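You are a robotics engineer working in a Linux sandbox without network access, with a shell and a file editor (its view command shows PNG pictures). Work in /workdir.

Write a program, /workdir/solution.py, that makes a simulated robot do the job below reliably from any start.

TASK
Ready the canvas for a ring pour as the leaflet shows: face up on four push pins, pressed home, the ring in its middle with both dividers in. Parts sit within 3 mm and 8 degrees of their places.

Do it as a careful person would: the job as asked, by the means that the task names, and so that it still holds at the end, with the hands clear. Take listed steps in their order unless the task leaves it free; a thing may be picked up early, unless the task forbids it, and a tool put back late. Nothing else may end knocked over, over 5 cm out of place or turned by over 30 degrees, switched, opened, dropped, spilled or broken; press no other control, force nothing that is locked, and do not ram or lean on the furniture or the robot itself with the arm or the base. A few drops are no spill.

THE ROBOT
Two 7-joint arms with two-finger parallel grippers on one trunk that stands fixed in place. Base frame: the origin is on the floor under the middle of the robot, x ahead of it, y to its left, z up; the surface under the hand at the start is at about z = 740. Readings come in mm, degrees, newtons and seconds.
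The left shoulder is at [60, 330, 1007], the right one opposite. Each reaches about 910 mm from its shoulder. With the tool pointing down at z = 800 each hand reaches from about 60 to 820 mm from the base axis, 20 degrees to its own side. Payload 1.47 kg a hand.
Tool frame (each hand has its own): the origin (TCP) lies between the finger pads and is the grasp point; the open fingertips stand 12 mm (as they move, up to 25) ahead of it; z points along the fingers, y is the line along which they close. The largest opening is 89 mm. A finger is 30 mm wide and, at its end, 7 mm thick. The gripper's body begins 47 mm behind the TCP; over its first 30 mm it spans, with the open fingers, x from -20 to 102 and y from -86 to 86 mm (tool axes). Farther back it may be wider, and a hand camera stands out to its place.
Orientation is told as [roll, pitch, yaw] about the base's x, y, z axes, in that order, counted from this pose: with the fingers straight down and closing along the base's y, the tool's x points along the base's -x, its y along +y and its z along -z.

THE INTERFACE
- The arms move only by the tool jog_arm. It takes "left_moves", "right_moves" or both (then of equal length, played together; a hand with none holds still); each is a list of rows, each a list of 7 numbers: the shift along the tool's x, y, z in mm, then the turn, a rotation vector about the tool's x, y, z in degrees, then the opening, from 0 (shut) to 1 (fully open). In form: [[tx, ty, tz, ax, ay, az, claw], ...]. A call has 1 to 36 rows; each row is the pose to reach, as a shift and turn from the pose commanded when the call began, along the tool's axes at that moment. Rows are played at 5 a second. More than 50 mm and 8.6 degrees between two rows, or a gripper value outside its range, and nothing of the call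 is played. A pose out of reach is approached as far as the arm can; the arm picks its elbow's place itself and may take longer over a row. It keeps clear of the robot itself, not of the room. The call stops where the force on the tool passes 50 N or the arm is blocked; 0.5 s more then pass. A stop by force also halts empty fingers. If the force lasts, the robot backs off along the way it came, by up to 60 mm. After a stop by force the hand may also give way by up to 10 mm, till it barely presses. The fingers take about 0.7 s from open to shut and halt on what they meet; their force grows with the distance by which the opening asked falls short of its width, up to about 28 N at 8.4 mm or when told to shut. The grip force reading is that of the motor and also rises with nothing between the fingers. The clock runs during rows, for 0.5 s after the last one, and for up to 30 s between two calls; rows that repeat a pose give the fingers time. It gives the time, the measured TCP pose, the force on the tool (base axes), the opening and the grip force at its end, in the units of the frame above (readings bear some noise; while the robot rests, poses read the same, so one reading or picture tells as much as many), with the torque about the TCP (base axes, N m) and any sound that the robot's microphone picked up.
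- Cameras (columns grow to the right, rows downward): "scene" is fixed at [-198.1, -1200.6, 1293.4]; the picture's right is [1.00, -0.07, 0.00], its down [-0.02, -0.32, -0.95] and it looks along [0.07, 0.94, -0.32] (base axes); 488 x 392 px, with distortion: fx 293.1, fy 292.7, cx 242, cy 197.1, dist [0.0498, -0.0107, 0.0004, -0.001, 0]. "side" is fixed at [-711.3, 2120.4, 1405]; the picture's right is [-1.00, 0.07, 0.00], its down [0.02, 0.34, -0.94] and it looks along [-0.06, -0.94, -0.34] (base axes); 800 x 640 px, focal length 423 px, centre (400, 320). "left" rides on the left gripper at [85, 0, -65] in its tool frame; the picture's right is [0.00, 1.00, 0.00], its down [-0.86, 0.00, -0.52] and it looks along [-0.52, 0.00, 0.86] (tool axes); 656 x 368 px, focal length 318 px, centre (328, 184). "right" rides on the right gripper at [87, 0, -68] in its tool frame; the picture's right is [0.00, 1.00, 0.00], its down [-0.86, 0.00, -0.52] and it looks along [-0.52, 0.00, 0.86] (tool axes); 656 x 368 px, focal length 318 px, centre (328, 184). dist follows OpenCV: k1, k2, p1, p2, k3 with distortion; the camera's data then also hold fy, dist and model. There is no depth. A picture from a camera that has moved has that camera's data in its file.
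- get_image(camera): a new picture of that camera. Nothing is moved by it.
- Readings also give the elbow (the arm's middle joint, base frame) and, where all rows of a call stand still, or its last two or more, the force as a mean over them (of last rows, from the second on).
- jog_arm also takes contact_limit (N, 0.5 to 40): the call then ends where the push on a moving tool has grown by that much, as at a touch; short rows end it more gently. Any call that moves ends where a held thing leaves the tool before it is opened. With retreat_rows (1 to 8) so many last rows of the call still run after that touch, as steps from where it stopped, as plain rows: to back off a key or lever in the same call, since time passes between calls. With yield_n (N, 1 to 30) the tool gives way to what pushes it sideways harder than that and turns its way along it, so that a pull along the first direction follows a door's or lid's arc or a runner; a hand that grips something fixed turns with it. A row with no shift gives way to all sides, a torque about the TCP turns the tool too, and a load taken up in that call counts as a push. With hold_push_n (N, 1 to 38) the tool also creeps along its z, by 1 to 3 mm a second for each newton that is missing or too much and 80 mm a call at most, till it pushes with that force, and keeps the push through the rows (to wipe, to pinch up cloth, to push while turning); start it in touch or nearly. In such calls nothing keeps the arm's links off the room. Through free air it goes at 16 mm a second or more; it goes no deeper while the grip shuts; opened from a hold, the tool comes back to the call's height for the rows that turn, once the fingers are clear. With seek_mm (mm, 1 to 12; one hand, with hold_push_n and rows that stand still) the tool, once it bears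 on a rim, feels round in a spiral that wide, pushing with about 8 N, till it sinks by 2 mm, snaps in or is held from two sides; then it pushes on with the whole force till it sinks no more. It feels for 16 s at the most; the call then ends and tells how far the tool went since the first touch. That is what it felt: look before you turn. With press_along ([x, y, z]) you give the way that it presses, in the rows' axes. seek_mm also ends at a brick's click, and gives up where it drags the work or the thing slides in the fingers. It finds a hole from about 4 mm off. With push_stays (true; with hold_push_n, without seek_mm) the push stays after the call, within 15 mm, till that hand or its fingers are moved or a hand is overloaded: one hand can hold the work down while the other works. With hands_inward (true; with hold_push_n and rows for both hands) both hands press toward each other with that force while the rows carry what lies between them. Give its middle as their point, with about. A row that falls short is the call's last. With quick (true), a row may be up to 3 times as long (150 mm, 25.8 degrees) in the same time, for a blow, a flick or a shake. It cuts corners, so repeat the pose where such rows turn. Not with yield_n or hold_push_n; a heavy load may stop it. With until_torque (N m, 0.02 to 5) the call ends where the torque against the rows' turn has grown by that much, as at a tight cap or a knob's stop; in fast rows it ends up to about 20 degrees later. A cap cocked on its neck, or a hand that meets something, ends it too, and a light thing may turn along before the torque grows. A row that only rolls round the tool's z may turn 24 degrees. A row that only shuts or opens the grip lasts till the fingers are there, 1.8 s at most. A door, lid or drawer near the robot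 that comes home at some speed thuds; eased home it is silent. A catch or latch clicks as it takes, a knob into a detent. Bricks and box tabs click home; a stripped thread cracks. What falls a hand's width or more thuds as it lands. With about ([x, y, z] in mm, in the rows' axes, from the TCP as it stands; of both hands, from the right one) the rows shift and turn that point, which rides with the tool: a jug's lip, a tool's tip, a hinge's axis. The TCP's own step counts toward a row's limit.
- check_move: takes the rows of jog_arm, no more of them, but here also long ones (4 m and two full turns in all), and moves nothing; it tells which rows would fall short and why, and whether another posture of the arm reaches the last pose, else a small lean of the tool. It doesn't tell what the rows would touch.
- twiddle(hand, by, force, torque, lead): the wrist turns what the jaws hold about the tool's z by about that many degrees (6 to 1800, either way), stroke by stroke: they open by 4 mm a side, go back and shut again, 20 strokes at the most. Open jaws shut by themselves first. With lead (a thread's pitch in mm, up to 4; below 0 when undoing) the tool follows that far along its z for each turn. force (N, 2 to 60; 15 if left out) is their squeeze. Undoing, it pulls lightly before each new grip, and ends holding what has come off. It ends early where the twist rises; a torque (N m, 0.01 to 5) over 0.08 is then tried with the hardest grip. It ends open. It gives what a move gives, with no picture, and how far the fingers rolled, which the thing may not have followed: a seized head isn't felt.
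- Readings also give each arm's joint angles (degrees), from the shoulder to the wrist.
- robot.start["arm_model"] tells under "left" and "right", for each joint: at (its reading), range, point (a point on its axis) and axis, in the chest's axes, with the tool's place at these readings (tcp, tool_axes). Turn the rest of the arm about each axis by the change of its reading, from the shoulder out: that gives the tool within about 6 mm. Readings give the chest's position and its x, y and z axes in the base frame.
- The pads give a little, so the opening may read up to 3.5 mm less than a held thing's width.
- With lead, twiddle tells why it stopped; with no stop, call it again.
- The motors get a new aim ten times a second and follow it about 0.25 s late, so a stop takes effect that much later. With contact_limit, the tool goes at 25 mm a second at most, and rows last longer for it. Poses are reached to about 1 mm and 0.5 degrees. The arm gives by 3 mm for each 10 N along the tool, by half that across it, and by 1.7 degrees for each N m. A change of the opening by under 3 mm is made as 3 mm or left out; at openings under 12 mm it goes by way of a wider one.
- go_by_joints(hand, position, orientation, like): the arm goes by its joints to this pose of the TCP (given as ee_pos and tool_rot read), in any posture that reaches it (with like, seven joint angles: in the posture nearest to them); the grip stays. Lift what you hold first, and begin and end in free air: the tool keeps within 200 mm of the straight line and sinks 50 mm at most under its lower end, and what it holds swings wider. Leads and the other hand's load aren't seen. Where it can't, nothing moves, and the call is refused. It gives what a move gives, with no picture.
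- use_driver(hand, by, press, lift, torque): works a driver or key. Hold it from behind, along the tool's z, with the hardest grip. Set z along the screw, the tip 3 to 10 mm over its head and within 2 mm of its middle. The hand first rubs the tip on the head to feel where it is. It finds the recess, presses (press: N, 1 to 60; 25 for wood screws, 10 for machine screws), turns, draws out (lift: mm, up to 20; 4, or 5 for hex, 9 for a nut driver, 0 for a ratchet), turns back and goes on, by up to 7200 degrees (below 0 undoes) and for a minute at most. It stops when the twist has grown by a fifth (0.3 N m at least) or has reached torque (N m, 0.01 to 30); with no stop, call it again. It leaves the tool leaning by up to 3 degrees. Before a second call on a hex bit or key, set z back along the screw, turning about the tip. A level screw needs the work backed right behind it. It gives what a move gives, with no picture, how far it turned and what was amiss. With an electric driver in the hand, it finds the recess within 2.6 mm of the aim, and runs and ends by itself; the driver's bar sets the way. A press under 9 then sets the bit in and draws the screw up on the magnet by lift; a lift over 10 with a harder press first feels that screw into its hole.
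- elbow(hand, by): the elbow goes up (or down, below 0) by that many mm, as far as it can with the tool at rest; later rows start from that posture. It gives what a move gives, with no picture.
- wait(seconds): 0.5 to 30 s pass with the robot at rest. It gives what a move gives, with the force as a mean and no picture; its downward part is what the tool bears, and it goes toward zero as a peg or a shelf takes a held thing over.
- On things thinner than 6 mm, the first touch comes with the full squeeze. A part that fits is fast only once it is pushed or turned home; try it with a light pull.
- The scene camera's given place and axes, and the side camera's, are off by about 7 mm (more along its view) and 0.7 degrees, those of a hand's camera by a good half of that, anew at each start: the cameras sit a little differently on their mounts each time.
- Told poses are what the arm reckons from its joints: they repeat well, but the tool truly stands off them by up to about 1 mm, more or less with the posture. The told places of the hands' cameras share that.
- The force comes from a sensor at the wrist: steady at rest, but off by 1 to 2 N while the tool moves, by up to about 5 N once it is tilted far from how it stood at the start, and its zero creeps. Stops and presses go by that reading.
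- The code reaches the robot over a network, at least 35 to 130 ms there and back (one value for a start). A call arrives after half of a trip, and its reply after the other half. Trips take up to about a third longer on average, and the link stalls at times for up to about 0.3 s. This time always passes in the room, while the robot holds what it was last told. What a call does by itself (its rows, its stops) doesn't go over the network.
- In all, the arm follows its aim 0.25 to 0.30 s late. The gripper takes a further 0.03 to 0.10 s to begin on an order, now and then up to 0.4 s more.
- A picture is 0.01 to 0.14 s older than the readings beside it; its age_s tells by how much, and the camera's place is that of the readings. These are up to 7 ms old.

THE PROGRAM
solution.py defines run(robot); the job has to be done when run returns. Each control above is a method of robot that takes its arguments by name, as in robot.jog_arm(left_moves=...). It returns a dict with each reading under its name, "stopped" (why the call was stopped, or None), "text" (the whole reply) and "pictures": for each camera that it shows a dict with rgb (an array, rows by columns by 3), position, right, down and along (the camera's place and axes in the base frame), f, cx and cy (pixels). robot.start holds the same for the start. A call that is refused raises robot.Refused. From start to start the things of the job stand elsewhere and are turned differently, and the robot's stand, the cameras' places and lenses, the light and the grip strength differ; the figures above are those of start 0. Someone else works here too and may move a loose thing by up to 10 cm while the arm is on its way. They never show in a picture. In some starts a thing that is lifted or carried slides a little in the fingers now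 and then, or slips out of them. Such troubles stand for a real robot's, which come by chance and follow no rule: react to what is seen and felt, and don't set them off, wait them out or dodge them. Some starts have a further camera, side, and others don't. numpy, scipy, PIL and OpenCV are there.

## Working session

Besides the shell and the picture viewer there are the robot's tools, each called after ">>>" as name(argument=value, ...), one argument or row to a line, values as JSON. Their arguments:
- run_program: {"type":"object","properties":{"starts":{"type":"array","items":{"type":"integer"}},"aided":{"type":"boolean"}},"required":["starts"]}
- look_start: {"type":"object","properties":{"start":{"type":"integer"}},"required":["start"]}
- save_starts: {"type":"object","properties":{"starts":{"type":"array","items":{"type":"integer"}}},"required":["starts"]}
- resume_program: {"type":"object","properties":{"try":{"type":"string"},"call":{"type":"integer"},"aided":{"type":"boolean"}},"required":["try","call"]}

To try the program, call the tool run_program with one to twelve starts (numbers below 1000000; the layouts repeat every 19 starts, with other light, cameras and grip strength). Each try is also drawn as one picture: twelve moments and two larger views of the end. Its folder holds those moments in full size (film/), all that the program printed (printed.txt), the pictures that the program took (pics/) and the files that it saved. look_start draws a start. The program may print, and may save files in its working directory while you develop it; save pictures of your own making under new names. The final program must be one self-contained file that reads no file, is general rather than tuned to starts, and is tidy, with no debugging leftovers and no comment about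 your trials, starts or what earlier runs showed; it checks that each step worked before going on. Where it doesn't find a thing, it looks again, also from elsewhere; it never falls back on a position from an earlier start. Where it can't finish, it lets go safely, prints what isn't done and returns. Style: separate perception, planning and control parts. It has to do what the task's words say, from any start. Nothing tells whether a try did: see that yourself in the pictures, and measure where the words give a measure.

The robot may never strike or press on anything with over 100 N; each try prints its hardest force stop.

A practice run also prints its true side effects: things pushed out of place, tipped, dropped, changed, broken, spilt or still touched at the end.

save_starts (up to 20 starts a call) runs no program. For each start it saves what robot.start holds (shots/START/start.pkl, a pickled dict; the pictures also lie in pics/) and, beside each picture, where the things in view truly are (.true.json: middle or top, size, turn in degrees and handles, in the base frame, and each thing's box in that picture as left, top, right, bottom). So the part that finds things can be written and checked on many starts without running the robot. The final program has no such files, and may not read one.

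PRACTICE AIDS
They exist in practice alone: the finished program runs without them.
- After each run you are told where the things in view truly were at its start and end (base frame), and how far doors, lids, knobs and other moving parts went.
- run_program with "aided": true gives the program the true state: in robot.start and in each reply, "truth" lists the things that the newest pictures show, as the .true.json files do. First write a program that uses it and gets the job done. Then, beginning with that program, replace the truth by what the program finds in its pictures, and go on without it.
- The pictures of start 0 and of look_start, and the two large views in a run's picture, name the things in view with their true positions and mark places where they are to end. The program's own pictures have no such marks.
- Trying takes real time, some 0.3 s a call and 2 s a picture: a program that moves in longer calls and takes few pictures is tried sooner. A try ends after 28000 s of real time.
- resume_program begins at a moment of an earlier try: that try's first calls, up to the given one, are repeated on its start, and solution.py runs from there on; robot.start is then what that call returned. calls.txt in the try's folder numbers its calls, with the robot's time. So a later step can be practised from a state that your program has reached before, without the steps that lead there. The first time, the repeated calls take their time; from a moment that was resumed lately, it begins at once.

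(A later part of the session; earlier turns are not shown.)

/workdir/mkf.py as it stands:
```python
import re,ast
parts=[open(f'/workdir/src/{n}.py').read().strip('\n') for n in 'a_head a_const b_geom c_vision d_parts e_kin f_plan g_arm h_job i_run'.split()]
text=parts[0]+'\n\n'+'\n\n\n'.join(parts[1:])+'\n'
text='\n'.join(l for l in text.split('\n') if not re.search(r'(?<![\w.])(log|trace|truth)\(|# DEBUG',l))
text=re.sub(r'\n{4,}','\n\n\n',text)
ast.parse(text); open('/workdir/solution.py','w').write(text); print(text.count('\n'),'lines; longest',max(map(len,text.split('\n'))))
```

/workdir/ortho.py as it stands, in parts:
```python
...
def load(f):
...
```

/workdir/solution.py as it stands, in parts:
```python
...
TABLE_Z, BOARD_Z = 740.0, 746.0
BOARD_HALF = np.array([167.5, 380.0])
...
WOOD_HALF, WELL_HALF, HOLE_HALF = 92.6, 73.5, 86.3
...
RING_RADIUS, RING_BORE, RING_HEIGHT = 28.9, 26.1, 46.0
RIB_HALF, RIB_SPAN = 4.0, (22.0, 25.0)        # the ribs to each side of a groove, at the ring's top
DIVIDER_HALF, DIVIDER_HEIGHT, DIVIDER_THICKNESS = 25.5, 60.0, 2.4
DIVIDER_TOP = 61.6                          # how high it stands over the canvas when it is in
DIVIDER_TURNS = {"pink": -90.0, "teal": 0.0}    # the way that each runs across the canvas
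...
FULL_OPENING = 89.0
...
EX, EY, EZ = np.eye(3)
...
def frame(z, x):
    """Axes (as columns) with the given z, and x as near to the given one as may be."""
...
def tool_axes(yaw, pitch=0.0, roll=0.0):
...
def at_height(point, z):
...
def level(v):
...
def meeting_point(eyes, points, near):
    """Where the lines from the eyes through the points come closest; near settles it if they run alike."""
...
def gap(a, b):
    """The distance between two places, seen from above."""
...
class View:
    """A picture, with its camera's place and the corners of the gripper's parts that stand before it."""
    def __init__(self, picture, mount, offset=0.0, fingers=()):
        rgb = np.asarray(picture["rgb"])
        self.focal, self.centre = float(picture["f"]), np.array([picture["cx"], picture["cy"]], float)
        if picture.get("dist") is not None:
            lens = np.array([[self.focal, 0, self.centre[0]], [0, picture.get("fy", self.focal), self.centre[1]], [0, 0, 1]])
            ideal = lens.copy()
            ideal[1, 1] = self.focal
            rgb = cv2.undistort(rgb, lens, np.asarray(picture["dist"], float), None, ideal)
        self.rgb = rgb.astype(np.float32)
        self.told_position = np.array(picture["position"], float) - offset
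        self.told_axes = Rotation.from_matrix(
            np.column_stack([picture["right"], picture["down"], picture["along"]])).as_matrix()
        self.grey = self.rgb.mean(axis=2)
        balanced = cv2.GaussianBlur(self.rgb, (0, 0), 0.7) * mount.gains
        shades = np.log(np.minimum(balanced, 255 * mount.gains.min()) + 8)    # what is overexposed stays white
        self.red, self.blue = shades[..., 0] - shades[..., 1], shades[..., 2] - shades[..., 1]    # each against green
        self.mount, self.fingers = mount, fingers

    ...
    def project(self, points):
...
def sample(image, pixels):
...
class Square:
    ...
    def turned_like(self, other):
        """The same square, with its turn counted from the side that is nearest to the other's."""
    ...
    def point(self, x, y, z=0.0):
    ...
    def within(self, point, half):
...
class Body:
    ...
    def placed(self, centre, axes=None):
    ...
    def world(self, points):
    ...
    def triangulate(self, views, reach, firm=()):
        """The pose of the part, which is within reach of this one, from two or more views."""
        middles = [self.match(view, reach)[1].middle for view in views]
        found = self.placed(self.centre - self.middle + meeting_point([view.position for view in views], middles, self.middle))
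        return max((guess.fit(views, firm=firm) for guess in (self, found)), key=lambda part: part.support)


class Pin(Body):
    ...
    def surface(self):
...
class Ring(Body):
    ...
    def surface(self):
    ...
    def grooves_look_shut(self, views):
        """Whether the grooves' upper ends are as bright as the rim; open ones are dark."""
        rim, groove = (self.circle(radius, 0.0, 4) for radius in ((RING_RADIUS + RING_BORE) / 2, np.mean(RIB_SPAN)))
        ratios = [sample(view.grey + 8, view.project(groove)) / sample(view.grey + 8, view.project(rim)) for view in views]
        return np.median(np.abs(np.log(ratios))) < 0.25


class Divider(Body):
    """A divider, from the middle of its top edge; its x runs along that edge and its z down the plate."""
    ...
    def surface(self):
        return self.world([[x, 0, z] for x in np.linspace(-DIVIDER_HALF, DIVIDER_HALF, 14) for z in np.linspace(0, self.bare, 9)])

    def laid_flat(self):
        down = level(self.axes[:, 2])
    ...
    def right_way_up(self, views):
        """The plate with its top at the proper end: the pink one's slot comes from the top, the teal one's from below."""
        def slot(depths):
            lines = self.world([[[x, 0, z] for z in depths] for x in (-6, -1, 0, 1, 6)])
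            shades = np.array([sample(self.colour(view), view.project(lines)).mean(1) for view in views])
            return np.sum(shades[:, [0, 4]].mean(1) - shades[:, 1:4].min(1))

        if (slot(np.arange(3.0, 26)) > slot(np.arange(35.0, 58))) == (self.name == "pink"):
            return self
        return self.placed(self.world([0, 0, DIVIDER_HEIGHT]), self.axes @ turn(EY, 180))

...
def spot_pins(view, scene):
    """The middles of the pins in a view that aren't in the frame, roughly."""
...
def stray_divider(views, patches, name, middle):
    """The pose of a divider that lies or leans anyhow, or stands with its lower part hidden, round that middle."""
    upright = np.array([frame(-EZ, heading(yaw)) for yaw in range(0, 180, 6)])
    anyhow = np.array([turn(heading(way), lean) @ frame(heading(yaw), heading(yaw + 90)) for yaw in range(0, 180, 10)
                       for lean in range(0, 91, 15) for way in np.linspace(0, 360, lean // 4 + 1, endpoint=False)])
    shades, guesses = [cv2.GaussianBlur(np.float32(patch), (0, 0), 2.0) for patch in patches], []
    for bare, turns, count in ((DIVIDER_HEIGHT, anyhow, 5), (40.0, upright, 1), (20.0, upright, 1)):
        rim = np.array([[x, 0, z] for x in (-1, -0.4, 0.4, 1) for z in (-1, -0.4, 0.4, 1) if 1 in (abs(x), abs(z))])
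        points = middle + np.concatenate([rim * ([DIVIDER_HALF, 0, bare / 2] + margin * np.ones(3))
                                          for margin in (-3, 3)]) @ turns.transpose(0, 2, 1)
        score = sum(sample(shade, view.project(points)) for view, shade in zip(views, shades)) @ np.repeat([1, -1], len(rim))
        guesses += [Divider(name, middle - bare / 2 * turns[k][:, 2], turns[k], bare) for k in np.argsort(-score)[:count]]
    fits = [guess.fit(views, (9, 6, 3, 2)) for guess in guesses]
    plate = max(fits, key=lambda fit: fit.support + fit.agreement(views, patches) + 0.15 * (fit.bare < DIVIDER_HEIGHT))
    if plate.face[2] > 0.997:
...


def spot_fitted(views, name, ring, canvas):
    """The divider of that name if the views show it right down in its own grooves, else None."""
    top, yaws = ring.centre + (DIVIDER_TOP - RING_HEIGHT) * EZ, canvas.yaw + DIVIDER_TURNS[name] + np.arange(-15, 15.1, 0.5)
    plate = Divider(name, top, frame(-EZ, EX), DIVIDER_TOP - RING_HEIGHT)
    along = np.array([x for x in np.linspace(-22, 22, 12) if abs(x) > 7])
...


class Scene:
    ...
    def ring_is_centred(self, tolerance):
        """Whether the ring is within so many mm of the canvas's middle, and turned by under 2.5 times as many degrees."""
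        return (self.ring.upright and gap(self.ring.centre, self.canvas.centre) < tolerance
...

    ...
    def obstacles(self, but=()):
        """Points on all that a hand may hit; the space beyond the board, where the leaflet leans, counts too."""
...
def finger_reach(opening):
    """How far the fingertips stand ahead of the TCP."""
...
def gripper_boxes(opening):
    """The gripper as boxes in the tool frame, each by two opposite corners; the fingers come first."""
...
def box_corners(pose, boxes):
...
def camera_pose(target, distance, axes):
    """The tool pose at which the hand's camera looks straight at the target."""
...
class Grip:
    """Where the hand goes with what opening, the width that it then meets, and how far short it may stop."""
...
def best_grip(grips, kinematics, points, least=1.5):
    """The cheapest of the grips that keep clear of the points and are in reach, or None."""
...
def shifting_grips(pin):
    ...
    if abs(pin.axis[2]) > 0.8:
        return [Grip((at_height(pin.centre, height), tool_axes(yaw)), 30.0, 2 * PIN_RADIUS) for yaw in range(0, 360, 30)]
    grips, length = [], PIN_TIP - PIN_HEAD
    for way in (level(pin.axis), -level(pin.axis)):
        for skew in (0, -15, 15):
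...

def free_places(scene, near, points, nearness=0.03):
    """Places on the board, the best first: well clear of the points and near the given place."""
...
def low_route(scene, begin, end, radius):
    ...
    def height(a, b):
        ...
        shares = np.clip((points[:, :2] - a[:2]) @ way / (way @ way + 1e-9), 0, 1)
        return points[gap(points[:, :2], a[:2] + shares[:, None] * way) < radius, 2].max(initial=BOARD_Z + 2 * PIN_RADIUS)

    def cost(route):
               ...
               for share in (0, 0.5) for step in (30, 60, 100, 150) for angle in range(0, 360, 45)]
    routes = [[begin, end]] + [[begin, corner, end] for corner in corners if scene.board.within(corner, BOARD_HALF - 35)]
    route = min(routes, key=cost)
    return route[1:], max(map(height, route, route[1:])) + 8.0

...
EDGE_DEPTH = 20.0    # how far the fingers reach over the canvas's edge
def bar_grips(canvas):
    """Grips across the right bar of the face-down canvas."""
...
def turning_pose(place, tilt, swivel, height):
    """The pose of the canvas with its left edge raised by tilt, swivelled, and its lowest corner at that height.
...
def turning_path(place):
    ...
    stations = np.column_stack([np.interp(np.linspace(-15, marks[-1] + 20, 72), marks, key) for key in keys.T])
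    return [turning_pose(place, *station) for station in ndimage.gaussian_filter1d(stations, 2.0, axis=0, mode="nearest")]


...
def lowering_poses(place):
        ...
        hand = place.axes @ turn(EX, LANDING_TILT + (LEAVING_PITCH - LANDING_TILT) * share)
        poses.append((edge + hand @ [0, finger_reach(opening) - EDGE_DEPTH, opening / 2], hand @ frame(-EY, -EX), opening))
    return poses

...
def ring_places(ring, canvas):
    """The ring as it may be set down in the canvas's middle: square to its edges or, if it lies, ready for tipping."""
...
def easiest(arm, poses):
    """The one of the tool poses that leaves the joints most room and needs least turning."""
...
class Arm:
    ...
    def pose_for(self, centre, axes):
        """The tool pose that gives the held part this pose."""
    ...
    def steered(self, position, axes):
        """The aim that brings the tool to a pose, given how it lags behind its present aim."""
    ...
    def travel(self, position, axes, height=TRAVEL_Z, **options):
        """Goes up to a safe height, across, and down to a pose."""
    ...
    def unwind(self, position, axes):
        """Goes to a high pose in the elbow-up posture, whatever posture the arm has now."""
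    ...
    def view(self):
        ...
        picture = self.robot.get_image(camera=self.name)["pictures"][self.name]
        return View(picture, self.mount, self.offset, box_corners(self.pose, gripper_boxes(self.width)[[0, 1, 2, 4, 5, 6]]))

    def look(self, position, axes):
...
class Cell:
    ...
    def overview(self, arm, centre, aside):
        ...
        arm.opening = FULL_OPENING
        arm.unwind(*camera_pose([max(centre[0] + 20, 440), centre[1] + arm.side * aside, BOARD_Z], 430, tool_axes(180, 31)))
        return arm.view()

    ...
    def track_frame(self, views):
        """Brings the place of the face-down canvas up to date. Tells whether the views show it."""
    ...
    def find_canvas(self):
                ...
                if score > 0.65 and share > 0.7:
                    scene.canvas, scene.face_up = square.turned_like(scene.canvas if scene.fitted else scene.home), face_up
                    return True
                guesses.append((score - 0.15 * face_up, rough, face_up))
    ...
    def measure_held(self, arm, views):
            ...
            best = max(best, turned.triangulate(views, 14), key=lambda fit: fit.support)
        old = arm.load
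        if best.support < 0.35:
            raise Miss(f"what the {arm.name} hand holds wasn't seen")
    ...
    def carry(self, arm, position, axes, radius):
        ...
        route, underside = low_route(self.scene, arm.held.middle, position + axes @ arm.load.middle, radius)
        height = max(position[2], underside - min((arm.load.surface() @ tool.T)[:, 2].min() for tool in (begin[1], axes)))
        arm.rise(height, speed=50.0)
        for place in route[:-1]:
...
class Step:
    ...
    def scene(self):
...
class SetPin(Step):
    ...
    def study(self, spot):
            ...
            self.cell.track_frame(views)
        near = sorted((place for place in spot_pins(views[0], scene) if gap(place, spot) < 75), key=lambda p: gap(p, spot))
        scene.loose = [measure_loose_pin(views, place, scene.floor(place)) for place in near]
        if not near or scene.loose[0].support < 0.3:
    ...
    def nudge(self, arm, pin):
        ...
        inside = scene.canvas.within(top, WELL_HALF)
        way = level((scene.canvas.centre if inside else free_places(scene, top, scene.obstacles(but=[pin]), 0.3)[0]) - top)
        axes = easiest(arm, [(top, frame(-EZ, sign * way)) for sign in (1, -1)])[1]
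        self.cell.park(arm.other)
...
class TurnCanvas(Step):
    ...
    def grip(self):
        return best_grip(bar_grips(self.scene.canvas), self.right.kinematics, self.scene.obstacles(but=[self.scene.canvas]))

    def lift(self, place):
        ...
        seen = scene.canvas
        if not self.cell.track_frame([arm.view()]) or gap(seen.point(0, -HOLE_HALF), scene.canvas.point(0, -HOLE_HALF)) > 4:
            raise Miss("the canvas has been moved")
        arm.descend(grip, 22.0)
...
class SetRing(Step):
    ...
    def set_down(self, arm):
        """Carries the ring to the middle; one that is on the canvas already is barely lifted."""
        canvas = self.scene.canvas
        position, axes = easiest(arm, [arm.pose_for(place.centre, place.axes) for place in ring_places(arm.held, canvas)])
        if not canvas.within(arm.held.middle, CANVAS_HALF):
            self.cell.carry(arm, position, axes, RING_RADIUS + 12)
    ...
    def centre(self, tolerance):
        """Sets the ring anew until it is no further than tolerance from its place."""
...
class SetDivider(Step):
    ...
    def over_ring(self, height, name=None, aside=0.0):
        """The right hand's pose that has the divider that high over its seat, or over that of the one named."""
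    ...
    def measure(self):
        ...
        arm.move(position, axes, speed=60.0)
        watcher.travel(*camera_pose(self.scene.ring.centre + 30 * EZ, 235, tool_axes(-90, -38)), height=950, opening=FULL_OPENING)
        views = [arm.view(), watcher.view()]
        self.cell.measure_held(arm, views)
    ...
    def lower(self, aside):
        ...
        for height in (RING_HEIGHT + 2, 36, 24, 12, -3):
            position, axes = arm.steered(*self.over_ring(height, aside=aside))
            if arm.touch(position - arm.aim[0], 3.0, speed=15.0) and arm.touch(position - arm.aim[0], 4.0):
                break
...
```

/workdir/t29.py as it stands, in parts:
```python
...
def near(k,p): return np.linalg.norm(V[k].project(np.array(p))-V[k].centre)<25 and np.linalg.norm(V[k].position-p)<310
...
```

```bash
cd /workdir && cp -r src src_bak5 && cat ed.py && cat > e50.py <<'E'
from ed import *
import glob
def anysub(a,b):
    hits=[f for f in glob.glob('src/*.py') if a in open(f).read()]
    assert len(hits)==1,(a,hits)
    s=open(hits[0]).read(); assert s.count(a)==1,a
    open(hits[0],'w').write(s.replace(a,b))
anysub('''            lens = np.array([[self.focal, 0, self.centre[0]], [0, picture.get("fy", self.focal), self.centre[1]], [0, 0, 1]])
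            ideal = lens.copy()
            ideal[1, 1] = self.focal
''','''            lens, ideal = (np.array([[self.focal, 0, self.centre[0]], [0, fy, self.centre[1]], [0, 0, 1]])
                           for fy in (picture.get("fy", self.focal), self.focal))
''')
anysub('''        found = self.placed(self.centre - self.middle + meeting_point([view.position for view in views], middles, self.middle))
''','''        middle = meeting_point([view.position for view in views], middles, self.middle)
        found = self.placed(self.centre - self.middle + middle)
''')
anysub('''        ratios = [sample(view.grey + 8, view.project(groove)) / sample(view.grey + 8, view.project(rim)) for view in views]
''','''        ratios = [sample(view.grey + 8, view.project(groove)) / sample(view.grey + 8, view.project(rim))
                  for view in views]
''')
anysub('''        return self.world([[x, 0, z] for x in np.linspace(-DIVIDER_HALF, DIVIDER_HALF, 14) for z in np.linspace(0, self.bare, 9)])
''','''        return self.world([[x, 0, z] for x in np.linspace(-DIVIDER_HALF, DIVIDER_HALF, 14)
                           for z in np.linspace(0, self.bare, 9)])
''')
anysub('''"""The plate with its top at the proper end: the pink one's slot comes from the top, the teal one's from below."""''',
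 '''"""The plate with its top at the proper end: the pink one is slotted from above, the teal one from below."""''')
anysub('''        score = sum(sample(shade, view.project(points)) for view, shade in zip(views, shades)) @ np.repeat([1, -1], len(rim))
        guesses += [Divider(name, middle - bare / 2 * turns[k][:, 2], turns[k], bare) for k in np.argsort(-score)[:count]]
''','''        seen = sum(sample(shade, view.project(points)) for view, shade in zip(views, shades))
        best = np.argsort(seen @ np.repeat([-1, 1], len(rim)))[:count]
        guesses += [Divider(name, middle - bare / 2 * axes[:, 2], axes, bare) for axes in turns[best]]
''')
anysub('''    top, yaws = ring.centre + (DIVIDER_TOP - RING_HEIGHT) * EZ, canvas.yaw + DIVIDER_TURNS[name] + np.arange(-15, 15.1, 0.5)
''','''    top = ring.centre + (DIVIDER_TOP - RING_HEIGHT) * EZ
    yaws = canvas.yaw + DIVIDER_TURNS[name] + np.arange(-15, 15.1, 0.5)
''')
anysub('''"""Whether the ring is within so many mm of the canvas's middle, and turned by under 2.5 times as many degrees."""''',
 '''"""Whether the ring is within so many mm of the canvas's middle, and 2.5 times as many degrees of square."""''')
anysub('''        return [Grip((at_height(pin.centre, height), tool_axes(yaw)), 30.0, 2 * PIN_RADIUS) for yaw in range(0, 360, 30)]
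''','''        return [Grip((at_height(pin.centre, height), tool_axes(yaw)), 30.0, 2 * PIN_RADIUS)
                for yaw in range(0, 360, 30)]
''')
anysub('''        return points[gap(points[:, :2], a[:2] + shares[:, None] * way) < radius, 2].max(initial=BOARD_Z + 2 * PIN_RADIUS)
''','''        beneath = gap(points[:, :2], a[:2] + shares[:, None] * way) < radius
        return points[beneath, 2].max(initial=BOARD_Z + 2 * PIN_RADIUS)
''')
anysub('''    routes = [[begin, end]] + [[begin, corner, end] for corner in corners if scene.board.within(corner, BOARD_HALF - 35)]
    route = min(routes, key=cost)
''','''    detours = [[begin, corner, end] for corner in corners if scene.board.within(corner, BOARD_HALF - 35)]
    route = min([begin, end], *detours, key=cost) if detours else [begin, end]
''')
anysub('''    route = min([begin, end], *detours, key=cost) if detours else [begin, end]
''','''    route = min([[begin, end], *detours], key=cost)
''')
anysub('''    return [turning_pose(place, *station) for station in ndimage.gaussian_filter1d(stations, 2.0, axis=0, mode="nearest")]
''','''    stations = ndimage.gaussian_filter1d(stations, 2.0, axis=0, mode="nearest")
    return [turning_pose(place, *station) for station in stations]
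''')
anysub('''        poses.append((edge + hand @ [0, finger_reach(opening) - EDGE_DEPTH, opening / 2], hand @ frame(-EY, -EX), opening))
''','''        position = edge + hand @ [0, finger_reach(opening) - EDGE_DEPTH, opening / 2]
        poses.append((position, hand @ frame(-EY, -EX), opening))
''')
anysub('''        return View(picture, self.mount, self.offset, box_corners(self.pose, gripper_boxes(self.width)[[0, 1, 2, 4, 5, 6]]))
''','''        fingers = box_corners(self.pose, gripper_boxes(self.width)[[0, 1, 2, 4, 5, 6]])
        return View(picture, self.mount, self.offset, fingers)
''')
anysub('''        arm.unwind(*camera_pose([max(centre[0] + 20, 440), centre[1] + arm.side * aside, BOARD_Z], 430, tool_axes(180, 31)))
''','''        target = [max(centre[0] + 20, 440), centre[1] + arm.side * aside, BOARD_Z]
        arm.unwind(*camera_pose(target, 430, tool_axes(180, 31)))
''')
anysub('''                    scene.canvas, scene.face_up = square.turned_like(scene.canvas if scene.fitted else scene.home), face_up
''','''                    scene.canvas = square.turned_like(scene.canvas if scene.fitted else scene.home)
                    scene.face_up = face_up
''')
anysub('''        height = max(position[2], underside - min((arm.load.surface() @ tool.T)[:, 2].min() for tool in (begin[1], axes)))
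''','''        lowest = min((arm.load.surface() @ tool.T)[:, 2].min() for tool in (begin[1], axes))
        height = max(position[2], underside - lowest)
''')
anysub('''        near = sorted((place for place in spot_pins(views[0], scene) if gap(place, spot) < 75), key=lambda p: gap(p, spot))
''','''        near = [place for place in spot_pins(views[0], scene) if gap(place, spot) < 75]
        near.sort(key=lambda place: gap(place, spot))
''')
anysub('''        way = level((scene.canvas.centre if inside else free_places(scene, top, scene.obstacles(but=[pin]), 0.3)[0]) - top)
''','''        goal = scene.canvas.centre if inside else free_places(scene, top, scene.obstacles(but=[pin]), 0.3)[0]
        way = level(goal - top)
''')
anysub('''        return best_grip(bar_grips(self.scene.canvas), self.right.kinematics, self.scene.obstacles(but=[self.scene.canvas]))
''','''        canvas = self.scene.canvas
        return best_grip(bar_grips(canvas), self.right.kinematics, self.scene.obstacles(but=[canvas]))
''')
anysub('''        if not self.cell.track_frame([arm.view()]) or gap(seen.point(0, -HOLE_HALF), scene.canvas.point(0, -HOLE_HALF)) > 4:
''','''        found = self.cell.track_frame([arm.view()])
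        if not found or gap(seen.point(0, -HOLE_HALF), scene.canvas.point(0, -HOLE_HALF)) > 4:
''')
anysub('''        position, axes = easiest(arm, [arm.pose_for(place.centre, place.axes) for place in ring_places(arm.held, canvas)])
''','''        places = ring_places(arm.held, canvas)
        position, axes = easiest(arm, [arm.pose_for(place.centre, place.axes) for place in places])
''')
anysub('''        watcher.travel(*camera_pose(self.scene.ring.centre + 30 * EZ, 235, tool_axes(-90, -38)), height=950, opening=FULL_OPENING)
''','''        viewpoint = camera_pose(self.scene.ring.centre + 30 * EZ, 235, tool_axes(-90, -38))
        watcher.travel(*viewpoint, height=950, opening=FULL_OPENING)
''')
anysub('''        old = arm.load
        if best''','''        old = arm.load  # DEBUG
        if best''')
anysub('''            position, axes = arm.steered(*self.over_ring(height, aside=aside))
''','''            position = arm.steered(*self.over_ring(height, aside=aside))[0]
''')
anysub('''RIB_HALF, RIB_SPAN = 4.0, (22.0, 25.0)        # the ribs''','''RIB_HALF, RIB_SPAN = 4.0, (22.0, 25.0)      # the ribs''')
E
python e50.py && python mkf.py && python lint.py; grep -n "def __init__(self, picture" -A8 solution.py | head -14
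```

```text
def sub(f,a,b):
    f='/workdir/src/'+f+'.py'
    s=open(f).read(); assert s.count(a)==1,(f,s.count(a),a); open(f,'w').write(s.replace(a,b))
def between(f,a,b,new):
    """replace from the start of a up to (not including) b"""
    f='/workdir/src/'+f+'.py'
    s=open(f).read(); assert s.count(a)==1,(f,s.count(a),a); i=s.index(a); j=s.index(b,i+1) if b else len(s)
    open(f,'w').write(s[:i]+new+s[j:])
2468 lines; longest 120
unused def run 2459
unused local set_down 1748 {'arm'}
undefined set()
139:    def __init__(self, picture, mount, offset=0.0, fingers=()):
140-        rgb = np.asarray(picture["rgb"])
141-        self.focal, self.centre = float(picture["f"]), np.array([picture["cx"], picture["cy"]], float)
142-        if picture.get("dist") is not None:
143-            lens, ideal = (np.array([[self.focal, 0, self.centre[0]], [0, fy, self.centre[1]], [0, 0, 1]])
144-                           for fy in (picture.get("fy", self.focal), self.focal))
145-            rgb = cv2.undistort(rgb, lens, np.asarray(picture["dist"], float), None, ideal)
146-        self.rgb = rgb.astype(np.float32)
147-        self.told_position = np.array(picture["position"], float) - offset
```

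>>> run_program(
  starts=[81,82,83,84,85,86,87,88,89,90,91,92],
)

```text
start 81: the program ran to its end; ended at 955 s after 600 calls; force stops 0; side effects: none; picture: runs/041_start81/film.png
truly, at the start (base frame, mm): primed canvas middle [472.0, -60.0, 755.0], turned -90.0 degrees; pouring ring middle [433.0, -279.0, 769.0], turned -152.0 degrees; pink divider middle [513.0, -250.0, 776.0], turned 0.0 degrees; teal divider middle [513.0, -320.0, 776.0], turned 0.0 degrees; push pin middle [603.0, 62.0, 755.0], turned -30.0 degrees; push pin middle [475.0, 273.0, 755.0], turned 117.0 degrees; push pin middle [468.0, 98.0, 755.0], turned 83.0 degrees; push pin middle [586.0, 163.0, 755.0], turned 173.0 degrees; canvas work board middle [450.0, -60.0, 751.0], turned -90.0 degrees
truly, at the end (base frame, mm): primed canvas middle [472.0, -67.0, 778.0], turned -89.0 degrees; pouring ring middle [473.0, -67.0, 810.0], turned -179.0 degrees; pink divider middle [474.0, -66.0, 818.0], turned -89.0 degrees; teal divider middle [473.0, -67.0, 818.0], turned -179.0 degrees; push pin middle [559.0, -152.0, 763.0], turned 79.0 degrees; push pin middle [385.0, 19.0, 762.0], turned 79.0 degrees; push pin middle [387.0, -154.0, 762.0], turned 125.0 degrees; push pin middle [558.0, 20.0, 762.0], turned 93.0 degrees; teal mailer left inner wall middle [435.0, -731.0, 741.0], turned to 0.0 degrees (shut 90.0, open 0.0); teal mailer left wall top middle [435.0, -765.0, 741.0], turned to 0.0 degrees (shut 90.0, open 0.0); teal mailer left outer wall middle [435.0, -800.0, 741.0], turned to -0.0 degrees (shut 90.0, open 0.0)
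truly, parts that move: teal mailer left inner wall turns from 90 (shut) to 0 (open) degrees: 0 at the start, 0 to 0 on the way, 0 at the end; teal mailer left wall top turns from 90 (shut) to 0 (open) degrees: 0 at the start, 0 to 0 on the way, 0 at the end; teal mailer left outer wall turns from 90 (shut) to 0 (open) degrees: -0 at the start, -0 to -0 on the way, -0 at the end

start 82: the program ran to its end; ended at 847 s after 545 calls; force stops 0; side effects: none; picture: runs/041_start82/film.png
truly, at the start (base frame, mm): primed canvas middle [516.0, -128.0, 755.0], turned -89.0 degrees; pouring ring middle [558.0, -478.0, 769.0], turned -179.0 degrees; pink divider middle [559.0, -317.0, 776.0], turned 1.0 degrees; teal divider middle [560.0, -387.0, 776.0], turned 1.0 degrees; push pin middle [589.0, 187.0, 755.0], turned 90.0 degrees; push pin middle [502.0, 190.0, 755.0], turned 115.0 degrees; push pin middle [367.0, 22.0, 755.0], turned -139.0 degrees; push pin middle [380.0, 87.0, 755.0], turned -127.0 degrees; canvas work board middle [494.0, -128.0, 751.0], turned -89.0 degrees
truly, at the end (base frame, mm): primed canvas middle [510.0, -137.0, 777.0], turned -89.0 degrees; pouring ring middle [510.0, -136.0, 809.0], turned 180.0 degrees; pink divider middle [510.0, -136.0, 818.0], turned -90.0 degrees; teal divider middle [510.0, -135.0, 818.0], turned 0.0 degrees; push pin middle [425.0, -224.0, 762.0], turned 103.0 degrees; teal mailer left inner wall middle [485.0, -781.0, 741.0], turned to 0.0 degrees (shut 90.0, open 0.0); teal mailer left wall top middle [485.0, -815.0, 741.0], turned to 0.0 degrees (shut 90.0, open 0.0); teal mailer left front ear middle [399.0, -860.0, 741.0], turned to -0.0 degrees (shut 90.0, open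 0.0); teal mailer left outer wall middle [485.0, -850.0, 741.0], turned to -0.0 degrees (shut 90.0, open 0.0)
truly, parts that move: teal mailer left inner wall turns from 90 (shut) to 0 (open) degrees: 0 at the start, 0 to 0 on the way, 0 at the end; teal mailer left wall top turns from 90 (shut) to 0 (open) degrees: 0 at the start, 0 to 0 on the way, 0 at the end; teal mailer left front ear turns from 90 (shut) to 0 (open) degrees: -0 at the start, -0 to -0 on the way, -0 at the end; teal mailer left outer wall turns from 90 (shut) to 0 (open) degrees: -0 at the start, -0 to -0 on the way, -0 at the end; teal mailer left back ear turns from 90 (shut) to 0 (open) degrees: 0 at the start, 0 to 0 on the way, 0 at the end; teal mailer left lid wing turns from 90 (shut) to 0 (open) degrees: 0 at the start, 0 to 0 on the way, 0 at the end

start 83: the program ran to its end; ended at 993 s after 621 calls; force stops 0; side effects: none; picture: runs/041_start83/film.png
truly, at the start (base frame, mm): primed canvas middle [470.0, 2.0, 755.0], turned -90.0 degrees; pouring ring middle [345.0, -175.0, 769.0], turned 160.0 degrees; pink divider middle [510.0, -188.0, 776.0], turned 0.0 degrees; teal divider middle [510.0, -258.0, 776.0], turned 0.0 degrees; push pin middle [573.0, 167.0, 755.0], turned -126.0 degrees; push pin middle [540.0, 174.0, 755.0], turned -86.0 degrees; canvas work board middle [448.0, 2.0, 751.0], turned -90.0 degrees; leaflet middle [760.0, -21.0, 873.0], turned -96.0 degrees
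truly, at the end (base frame, mm): primed canvas middle [468.0, -9.0, 777.0], turned -90.0 degrees; pouring ring middle [468.0, -9.0, 809.0], turned 180.0 degrees; pink divider middle [468.0, -9.0, 818.0], turned -90.0 degrees; teal divider middle [468.0, -9.0, 818.0], turned 0.0 degrees; push pin middle [382.0, -95.0, 762.0], turned 103.0 degrees; teal mailer left inner wall middle [435.0, -681.0, 741.0], turned to 0.0 degrees (shut 90.0, open 0.0); teal mailer left wall top middle [435.0, -715.0, 741.0], turned to 0.0 degrees (shut 90.0, open 0.0)
truly, parts that move: teal mailer left inner wall turns from 90 (shut) to 0 (open) degrees: 0 at the start, 0 to 0 on the way, 0 at the end; teal mailer left wall top turns from 90 (shut) to 0 (open) degrees: 0 at the start, 0 to 0 on the way, 0 at the end

start 84: the program ran to its end; ended at 1073 s after 630 calls; force stops 0; side effects: none; picture: runs/041_start84/film.png
truly, at the start (base frame, mm): primed canvas middle [414.0, -71.0, 755.0], turned -90.0 degrees; pouring ring middle [303.0, -319.0, 769.0], turned 34.0 degrees; pink divider middle [454.0, -261.0, 776.0], turned 0.0 degrees; teal divider middle [454.0, -331.0, 776.0], turned 0.0 degrees; push pin middle [450.0, 275.0, 755.0], turned 11.0 degrees; push pin middle [345.0, 270.0, 755.0], turned 85.0 degrees; canvas work board middle [392.0, -71.0, 751.0], turned -90.0 degrees; leaflet middle [719.0, -52.0, 873.0], turned -92.0 degrees
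truly, at the end (base frame, mm): primed canvas middle [410.0, -71.0, 777.0], turned -126.0 degrees; pouring ring middle [410.0, -73.0, 809.0], turned 54.0 degrees; pink divider middle [410.0, -73.0, 818.0], turned -126.0 degrees; teal divider middle [410.0, -72.0, 818.0], turned -36.0 degrees; push pin middle [289.0, -91.0, 762.0], turned -158.0 degrees; push pin middle [429.0, -192.0, 762.0], turned 43.0 degrees; teal mailer left inner wall middle [385.0, -731.0, 741.0], turned to 0.0 degrees (shut 90.0, open 0.0); teal mailer left wall top middle [385.0, -765.0, 741.0], turned to 0.0 degrees (shut 90.0, open 0.0); teal mailer left outer wall middle [385.0, -800.0, 741.0], turned to -0.0 degrees (shut 90.0, open 0.0); teal mailer left front ear middle [299.0, -810.0, 741.0], turned to -0.0 degrees (shut 90.0, open 0.0)
truly, parts that move: teal mailer left inner wall turns from 90 (shut) to 0 (open) degrees: 0 at the start, 0 to 0 on the way, 0 at the end; teal mailer left outer wall turns from 90 (shut) to 0 (open) degrees: -0 at the start, -0 to -0 on the way, -0 at the end; teal mailer left front ear turns from 90 (shut) to 0 (open) degrees: -0 at the start, -0 to -0 on the way, -0 at the end; teal mailer left wall top turns from 90 (shut) to 0 (open) degrees: 0 at the start, 0 to 0 on the way, 0 at the end

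start 85: the program ran to its end; ended at 855 s after 546 calls; force stops 0; side effects: none; picture: runs/041_start85/film.png
truly, at the start (base frame, mm): primed canvas middle [513.0, -3.0, 755.0], turned -90.0 degrees; pouring ring middle [535.0, -325.0, 769.0], turned -54.0 degrees; pink divider middle [554.0, -192.0, 776.0], turned 0.0 degrees; teal divider middle [554.0, -262.0, 776.0], turned 0.0 degrees; push pin middle [586.0, 188.0, 755.0], turned 61.0 degrees; push pin middle [554.0, 302.0, 755.0], turned -5.0 degrees; push pin middle [588.0, 150.0, 755.0], turned 35.0 degrees; push pin middle [402.0, 192.0, 755.0], turned 109.0 degrees; canvas work board middle [491.0, -3.0, 751.0], turned -90.0 degrees; leaflet middle [812.0, -39.0, 873.0], turned -78.0 degrees
truly, at the end (base frame, mm): primed canvas middle [510.0, -9.0, 778.0], turned -89.0 degrees; pouring ring middle [511.0, -9.0, 810.0], turned -89.0 degrees; pink divider middle [512.0, -9.0, 818.0], turned -89.0 degrees; teal divider middle [512.0, -9.0, 818.0], turned 1.0 degrees; push pin middle [425.0, -97.0, 762.0], turned 152.0 degrees; push pin middle [598.0, -94.0, 763.0], turned 81.0 degrees; push pin middle [423.0, 75.0, 762.0], turned 87.0 degrees; teal mailer left inner wall middle [485.0, -681.0, 741.0], turned to 0.0 degrees (shut 90.0, open 0.0); teal mailer left wall top middle [485.0, -715.0, 741.0], turned to 0.0 degrees (shut 90.0, open 0.0)
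truly, parts that move: teal mailer left inner wall turns from 90 (shut) to 0 (open) degrees: 0 at the start, 0 to 0 on the way, 0 at the end; teal mailer left wall top turns from 90 (shut) to 0 (open) degrees: 0 at the start, 0 to 0 on the way, 0 at the end; teal mailer left outer wall turns from 90 (shut) to 0 (open) degrees: -0 at the start, -0 to -0 on the way, -0 at the end; teal mailer left back ear turns from 90 (shut) to 0 (open) degrees: 0 at the start, 0 to 0 on the way, 0 at the end

start 86: the program ran to its end; ended at 1791 s after 1137 calls; force stops 0; side effects: none; picture: runs/041_start86/film.png
truly, at the start (base frame, mm): primed canvas middle [466.0, -101.0, 755.0], turned -90.0 degrees; pouring ring middle [415.0, -373.0, 769.0], turned -166.0 degrees; pink divider middle [507.0, -290.0, 776.0], turned 0.0 degrees; teal divider middle [507.0, -360.0, 776.0], turned 0.0 degrees; push pin middle [445.0, 35.0, 755.0], turned 158.0 degrees; push pin middle [538.0, 140.0, 755.0], turned -31.0 degrees; push pin middle [506.0, 78.0, 755.0], turned 176.0 degrees; push pin middle [303.0, 44.0, 755.0], turned 103.0 degrees; canvas work board middle [444.0, -101.0, 751.0], turned -90.0 degrees; leaflet middle [754.0, -173.0, 873.0], turned -97.0 degrees
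truly, at the end (base frame, mm): primed canvas middle [458.0, -108.0, 777.0], turned -90.0 degrees; pouring ring middle [458.0, -107.0, 809.0], turned 180.0 degrees; pink divider middle [458.0, -107.0, 818.0], turned -90.0 degrees; teal divider middle [464.0, -139.0, 816.0], turned 3.0 degrees; push pin middle [372.0, -194.0, 762.0], turned 77.0 degrees; teal mailer left inner wall middle [435.0, -781.0, 741.0], turned to 0.0 degrees (shut 90.0, open 0.0); teal mailer left wall top middle [435.0, -815.0, 741.0], turned to 0.0 degrees (shut 90.0, open 0.0)
truly, parts that move: teal mailer left inner wall turns from 90 (shut) to 0 (open) degrees: 0 at the start, 0 to 0 on the way, 0 at the end; teal mailer left wall top turns from 90 (shut) to 0 (open) degrees: 0 at the start, 0 to 0 on the way, 0 at the end; teal mailer left outer wall turns from 90 (shut) to 0 (open) degrees: -0 at the start, -0 to -0 on the way, -0 at the end
Stopped, as there is no room to grip the teal divider. Not done: putting the teal divider in; checking the ring and its dividers.

start 87: the program ran to its end; ended at 874 s after 561 calls; force stops 0; side effects: none; picture: runs/041_start87/film.png
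truly, at the start (base frame, mm): primed canvas middle [463.0, -163.0, 755.0], turned -90.0 degrees; pouring ring middle [324.0, -420.0, 769.0], turned 25.0 degrees; pink divider middle [502.0, -353.0, 776.0], turned 0.0 degrees; teal divider middle [502.0, -423.0, 776.0], turned 0.0 degrees; push pin middle [317.0, -36.0, 755.0], turned 137.0 degrees; push pin middle [401.0, -16.0, 755.0], turned 25.0 degrees; push pin middle [470.0, -16.0, 755.0], turned -38.0 degrees; push pin middle [506.0, 68.0, 755.0], turned 110.0 degrees; canvas work board middle [441.0, -163.0, 751.0], turned -90.0 degrees; leaflet middle [747.0, -178.0, 873.0], turned -87.0 degrees
truly, at the end (base frame, mm): primed canvas middle [465.0, -173.0, 777.0], turned 154.0 degrees; pouring ring middle [465.0, -173.0, 809.0], turned 63.0 degrees; pink divider middle [465.0, -173.0, 818.0], turned -117.0 degrees; teal divider middle [465.0, -172.0, 818.0], turned -27.0 degrees; push pin middle [580.0, -133.0, 762.0], turned -19.0 degrees; push pin middle [349.0, -213.0, 762.0], turned 143.0 degrees; push pin middle [505.0, -288.0, 762.0], turned -15.0 degrees; teal mailer left inner wall middle [435.0, -781.0, 741.0], turned to 0.0 degrees (shut 90.0, open 0.0); teal mailer left wall top middle [435.0, -815.0, 741.0], turned to 0.0 degrees (shut 90.0, open 0.0); teal mailer left outer wall middle [435.0, -850.0, 741.0], turned to -0.0 degrees (shut 90.0, open 0.0); teal mailer left front ear middle [349.0, -860.0, 741.0], turned to -0.0 degrees (shut 90.0, open 0.0); teal mailer left back ear middle [522.0, -860.0, 741.0], turned to 0.0 degrees (shut 90.0, open 0.0)
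truly, parts that move: teal mailer left inner wall turns from 90 (shut) to 0 (open) degrees: 0 at the start, 0 to 0 on the way, 0 at the end; teal mailer left wall top turns from 90 (shut) to 0 (open) degrees: 0 at the start, 0 to 0 on the way, 0 at the end; teal mailer left outer wall turns from 90 (shut) to 0 (open) degrees: -0 at the start, -0 to -0 on the way, -0 at the end; teal mailer left front ear turns from 90 (shut) to 0 (open) degrees: -0 at the start, -0 to -0 on the way, -0 at the end; teal mailer left back ear turns from 90 (shut) to 0 (open) degrees: 0 at the start, 0 to 0 on the way, 0 at the end

start 88: the program ran to its end; ended at 876 s after 525 calls; force stops 0; side effects: none; picture: runs/041_start88/film.png
truly, at the start (base frame, mm): primed canvas middle [422.0, -10.0, 755.0], turned -90.0 degrees; pouring ring middle [337.0, -295.0, 769.0], turned -119.0 degrees; pink divider middle [463.0, -200.0, 776.0], turned 0.0 degrees; teal divider middle [463.0, -270.0, 776.0], turned 0.0 degrees; push pin middle [276.0, -43.0, 755.0], turned 116.0 degrees; push pin middle [335.0, 191.0, 755.0], turned -124.0 degrees; push pin middle [523.0, 259.0, 755.0], turned 113.0 degrees; push pin middle [480.0, 234.0, 755.0], turned -23.0 degrees; leaflet middle [698.0, -84.0, 873.0], turned -94.0 degrees; canvas work board middle [400.0, -10.0, 751.0], turned -90.0 degrees
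truly, at the end (base frame, mm): primed canvas middle [413.0, -17.0, 777.0], turned -91.0 degrees; pouring ring middle [414.0, -17.0, 809.0], turned -91.0 degrees; pink divider middle [414.0, -17.0, 818.0], turned -91.0 degrees; teal divider middle [415.0, -17.0, 818.0], turned -1.0 degrees; push pin middle [498.0, -104.0, 762.0], turned 102.0 degrees; push pin middle [326.0, -103.0, 762.0], turned 80.0 degrees; teal mailer left inner wall middle [385.0, -681.0, 741.0], turned to 0.0 degrees (shut 90.0, open 0.0); teal mailer left wall top middle [385.0, -715.0, 741.0], turned to 0.0 degrees (shut 90.0, open 0.0); teal mailer left outer wall middle [385.0, -750.0, 741.0], turned to -0.0 degrees (shut 90.0, open 0.0)
truly, parts that move: teal mailer left inner wall turns from 90 (shut) to 0 (open) degrees: 0 at the start, 0 to 0 on the way, 0 at the end; teal mailer left wall top turns from 90 (shut) to 0 (open) degrees: 0 at the start, 0 to 0 on the way, 0 at the end; teal mailer left outer wall turns from 90 (shut) to 0 (open) degrees: -0 at the start, -0 to -0 on the way, -0 at the end

start 89: the program ran to its end; ended at 892 s after 539 calls; force stops 0; side effects: none; picture: runs/041_start89/film.png
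truly, at the start (base frame, mm): primed canvas middle [472.0, -60.0, 755.0], turned -90.0 degrees; pouring ring middle [542.0, -396.0, 769.0], turned -111.0 degrees; pink divider middle [513.0, -250.0, 776.0], turned 0.0 degrees; teal divider middle [513.0, -320.0, 776.0], turned 0.0 degrees; push pin middle [364.0, 83.0, 755.0], turned 141.0 degrees; push pin middle [447.0, 109.0, 755.0], turned 134.0 degrees; push pin middle [370.0, 267.0, 755.0], turned -27.0 degrees; push pin middle [511.0, 215.0, 755.0], turned 69.0 degrees; canvas work board middle [450.0, -60.0, 751.0], turned -90.0 degrees; leaflet middle [762.0, -124.0, 873.0], turned -93.0 degrees
truly, at the end (base frame, mm): primed canvas middle [468.0, -65.0, 777.0], turned -90.0 degrees; pouring ring middle [467.0, -66.0, 809.0], turned -91.0 degrees; pink divider middle [467.0, -66.0, 818.0], turned -91.0 degrees; teal divider middle [467.0, -66.0, 818.0], turned -1.0 degrees; push pin middle [555.0, 21.0, 762.0], turned 107.0 degrees; push pin middle [382.0, -151.0, 762.0], turned 123.0 degrees; push pin middle [382.0, 21.0, 762.0], turned 101.0 degrees; push pin middle [554.0, -152.0, 762.0], turned 81.0 degrees; teal mailer left inner wall middle [435.0, -731.0, 741.0], turned to 0.0 degrees (shut 90.0, open 0.0); teal mailer left wall top middle [435.0, -765.0, 741.0], turned to 0.0 degrees (shut 90.0, open 0.0); teal mailer left outer wall middle [435.0, -800.0, 741.0], turned to -0.0 degrees (shut 90.0, open 0.0)
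truly, parts that move: teal mailer left inner wall turns from 90 (shut) to 0 (open) degrees: 0 at the start, 0 to 0 on the way, 0 at the end; teal mailer left outer wall turns from 90 (shut) to 0 (open) degrees: -0 at the start, -0 to -0 on the way, -0 at the end; teal mailer left back ear turns from 90 (shut) to 0 (open) degrees: 0 at the start, 0 to 0 on the way, 0 at the end; teal mailer left lid wing turns from 90 (shut) to 0 (open) degrees: 0 at the start, 0 to 0 on the way, 0 at the end; teal mailer left wall top turns from 90 (shut) to 0 (open) degrees: 0 at the start, 0 to 0 on the way, 0 at the end

start 90: the program ran to its end; ended at 1178 s after 702 calls; force stops 0; side effects: none; picture: runs/041_start90/film.png
truly, at the start (base frame, mm): primed canvas middle [468.0, -75.0, 755.0], turned -89.0 degrees; pouring ring middle [592.0, -327.0, 769.0], turned -177.0 degrees; pink divider middle [510.0, -264.0, 776.0], turned 1.0 degrees; teal divider middle [511.0, -334.0, 776.0], turned 1.0 degrees; push pin middle [320.0, 146.0, 755.0], turned 93.0 degrees; push pin middle [395.0, 196.0, 755.0], turned -18.0 degrees; push pin middle [354.0, 90.0, 755.0], turned -98.0 degrees; push pin middle [506.0, 145.0, 755.0], turned -63.0 degrees; canvas work board middle [446.0, -75.0, 751.0], turned -89.0 degrees
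truly, at the end (base frame, mm): primed canvas middle [462.0, -81.0, 778.0], turned -90.0 degrees; pouring ring middle [462.0, -82.0, 810.0], turned 180.0 degrees; pink divider middle [462.0, -82.0, 818.0], turned -90.0 degrees; teal divider middle [463.0, -82.0, 818.0], turned 0.0 degrees; push pin middle [548.0, 5.0, 762.0], turned 103.0 degrees; push pin middle [547.0, -168.0, 763.0], turned 121.0 degrees; push pin middle [376.0, 6.0, 762.0], turned 80.0 degrees; push pin middle [375.0, -167.0, 762.0], turned 101.0 degrees; teal mailer left inner wall middle [435.0, -731.0, 741.0], turned to 0.0 degrees (shut 90.0, open 0.0); teal mailer left wall top middle [435.0, -765.0, 741.0], turned to 0.0 degrees (shut 90.0, open 0.0); teal mailer left outer wall middle [435.0, -800.0, 741.0], turned to -0.0 degrees (shut 90.0, open 0.0); teal mailer left front ear middle [349.0, -810.0, 741.0], turned to -0.0 degrees (shut 90.0, open 0.0)
truly, parts that move: teal mailer left inner wall turns from 90 (shut) to 0 (open) degrees: 0 at the start, 0 to 0 on the way, 0 at the end; teal mailer left wall top turns from 90 (shut) to 0 (open) degrees: 0 at the start, 0 to 0 on the way, 0 at the end; teal mailer left outer wall turns from 90 (shut) to 0 (open) degrees: -0 at the start, -0 to -0 on the way, -0 at the end; teal mailer left front ear turns from 90 (shut) to 0 (open) degrees: -0 at the start, -0 to -0 on the way, -0 at the end

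start 91: the program ran to its end; ended at 1348 s after 797 calls; force stops 0; side effects: none; picture: runs/041_start91/film.png
truly, at the start (base frame, mm): primed canvas middle [461.0, 85.0, 755.0], turned -90.0 degrees; pouring ring middle [350.0, -194.0, 769.0], turned -120.0 degrees; pink divider middle [501.0, -105.0, 776.0], turned 0.0 degrees; teal divider middle [500.0, -175.0, 776.0], turned 0.0 degrees; push pin middle [338.0, 281.0, 755.0], turned -170.0 degrees; push pin middle [574.0, 308.0, 755.0], turned -48.0 degrees; push pin middle [337.0, 22.0, 755.0], turned 64.0 degrees; push pin middle [588.0, 231.0, 755.0], turned 74.0 degrees; canvas work board middle [439.0, 85.0, 751.0], turned -90.0 degrees; leaflet middle [763.0, 84.0, 873.0], turned -95.0 degrees
truly, at the end (base frame, mm): primed canvas middle [457.0, 75.0, 777.0], turned -90.0 degrees; pouring ring middle [458.0, 76.0, 809.0], turned -90.0 degrees; pink divider middle [458.0, 76.0, 818.0], turned 90.0 degrees; teal divider middle [459.0, 76.0, 818.0], turned 0.0 degrees; push pin middle [371.0, -11.0, 762.0], turned 34.0 degrees; teal mailer left inner wall middle [435.0, -581.0, 741.0], turned to 0.0 degrees (shut 90.0, open 0.0); teal mailer left wall top middle [435.0, -615.0, 741.0], turned to 0.0 degrees (shut 90.0, open 0.0); teal mailer left outer wall middle [435.0, -650.0, 741.0], turned to -0.0 degrees (shut 90.0, open 0.0); teal mailer left front ear middle [349.0, -660.0, 741.0], turned to -0.0 degrees (shut 90.0, open 0.0)
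truly, parts that move: teal mailer left inner wall turns from 90 (shut) to 0 (open) degrees: 0 at the start, 0 to 0 on the way, 0 at the end; teal mailer left wall top turns from 90 (shut) to 0 (open) degrees: 0 at the start, 0 to 0 on the way, 0 at the end; teal mailer left outer wall turns from 90 (shut) to 0 (open) degrees: -0 at the start, -0 to -0 on the way, -0 at the end; teal mailer left front ear turns from 90 (shut) to 0 (open) degrees: -0 at the start, -0 to -0 on the way, -0 at the end

start 92: the program ran to its end; ended at 822 s after 523 calls; force stops 0; side effects: none; picture: runs/041_start92/film.png
truly, at the start (base frame, mm): primed canvas middle [472.0, -60.0, 755.0], turned -90.0 degrees; pouring ring middle [438.0, -242.0, 769.0], turned 8.0 degrees; pink divider middle [513.0, -250.0, 776.0], turned 0.0 degrees; teal divider middle [513.0, -320.0, 776.0], turned 0.0 degrees; push pin middle [537.0, 67.0, 755.0], turned 14.0 degrees; push pin middle [321.0, 162.0, 755.0], turned -175.0 degrees; push pin middle [573.0, 93.0, 755.0], turned 25.0 degrees; push pin middle [334.0, 22.0, 755.0], turned -144.0 degrees; canvas work board middle [450.0, -60.0, 751.0], turned -90.0 degrees; leaflet middle [749.0, -147.0, 873.0], turned -95.0 degrees
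truly, at the end (base frame, mm): primed canvas middle [470.0, -57.0, 777.0], turned -91.0 degrees; pouring ring middle [470.0, -56.0, 809.0], turned -1.0 degrees; pink divider middle [471.0, -56.0, 818.0], turned -91.0 degrees; teal divider middle [471.0, -56.0, 818.0], turned -1.0 degrees; push pin middle [555.0, -144.0, 762.0], turned 100.0 degrees; push pin middle [385.0, 30.0, 762.0], turned 100.0 degrees; push pin middle [557.0, 29.0, 762.0], turned 79.0 degrees; push pin middle [383.0, -142.0, 762.0], turned 73.0 degrees; teal mailer left inner wall middle [435.0, -731.0, 741.0], turned to 0.0 degrees (shut 90.0, open 0.0); teal mailer left wall top middle [435.0, -765.0, 741.0], turned to 0.0 degrees (shut 90.0, open 0.0); teal mailer left outer wall middle [435.0, -800.0, 741.0], turned to -0.0 degrees (shut 90.0, open 0.0)
truly, parts that move: teal mailer left inner wall turns from 90 (shut) to 0 (open) degrees: 0 at the start, 0 to 0 on the way, 0 at the end; teal mailer left wall top turns from 90 (shut) to 0 (open) degrees: 0 at the start, 0 to 0 on the way, 0 at the end; teal mailer left outer wall turns from 90 (shut) to 0 (open) degrees: -0 at the start, -0 to -0 on the way, -0 at the end
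```

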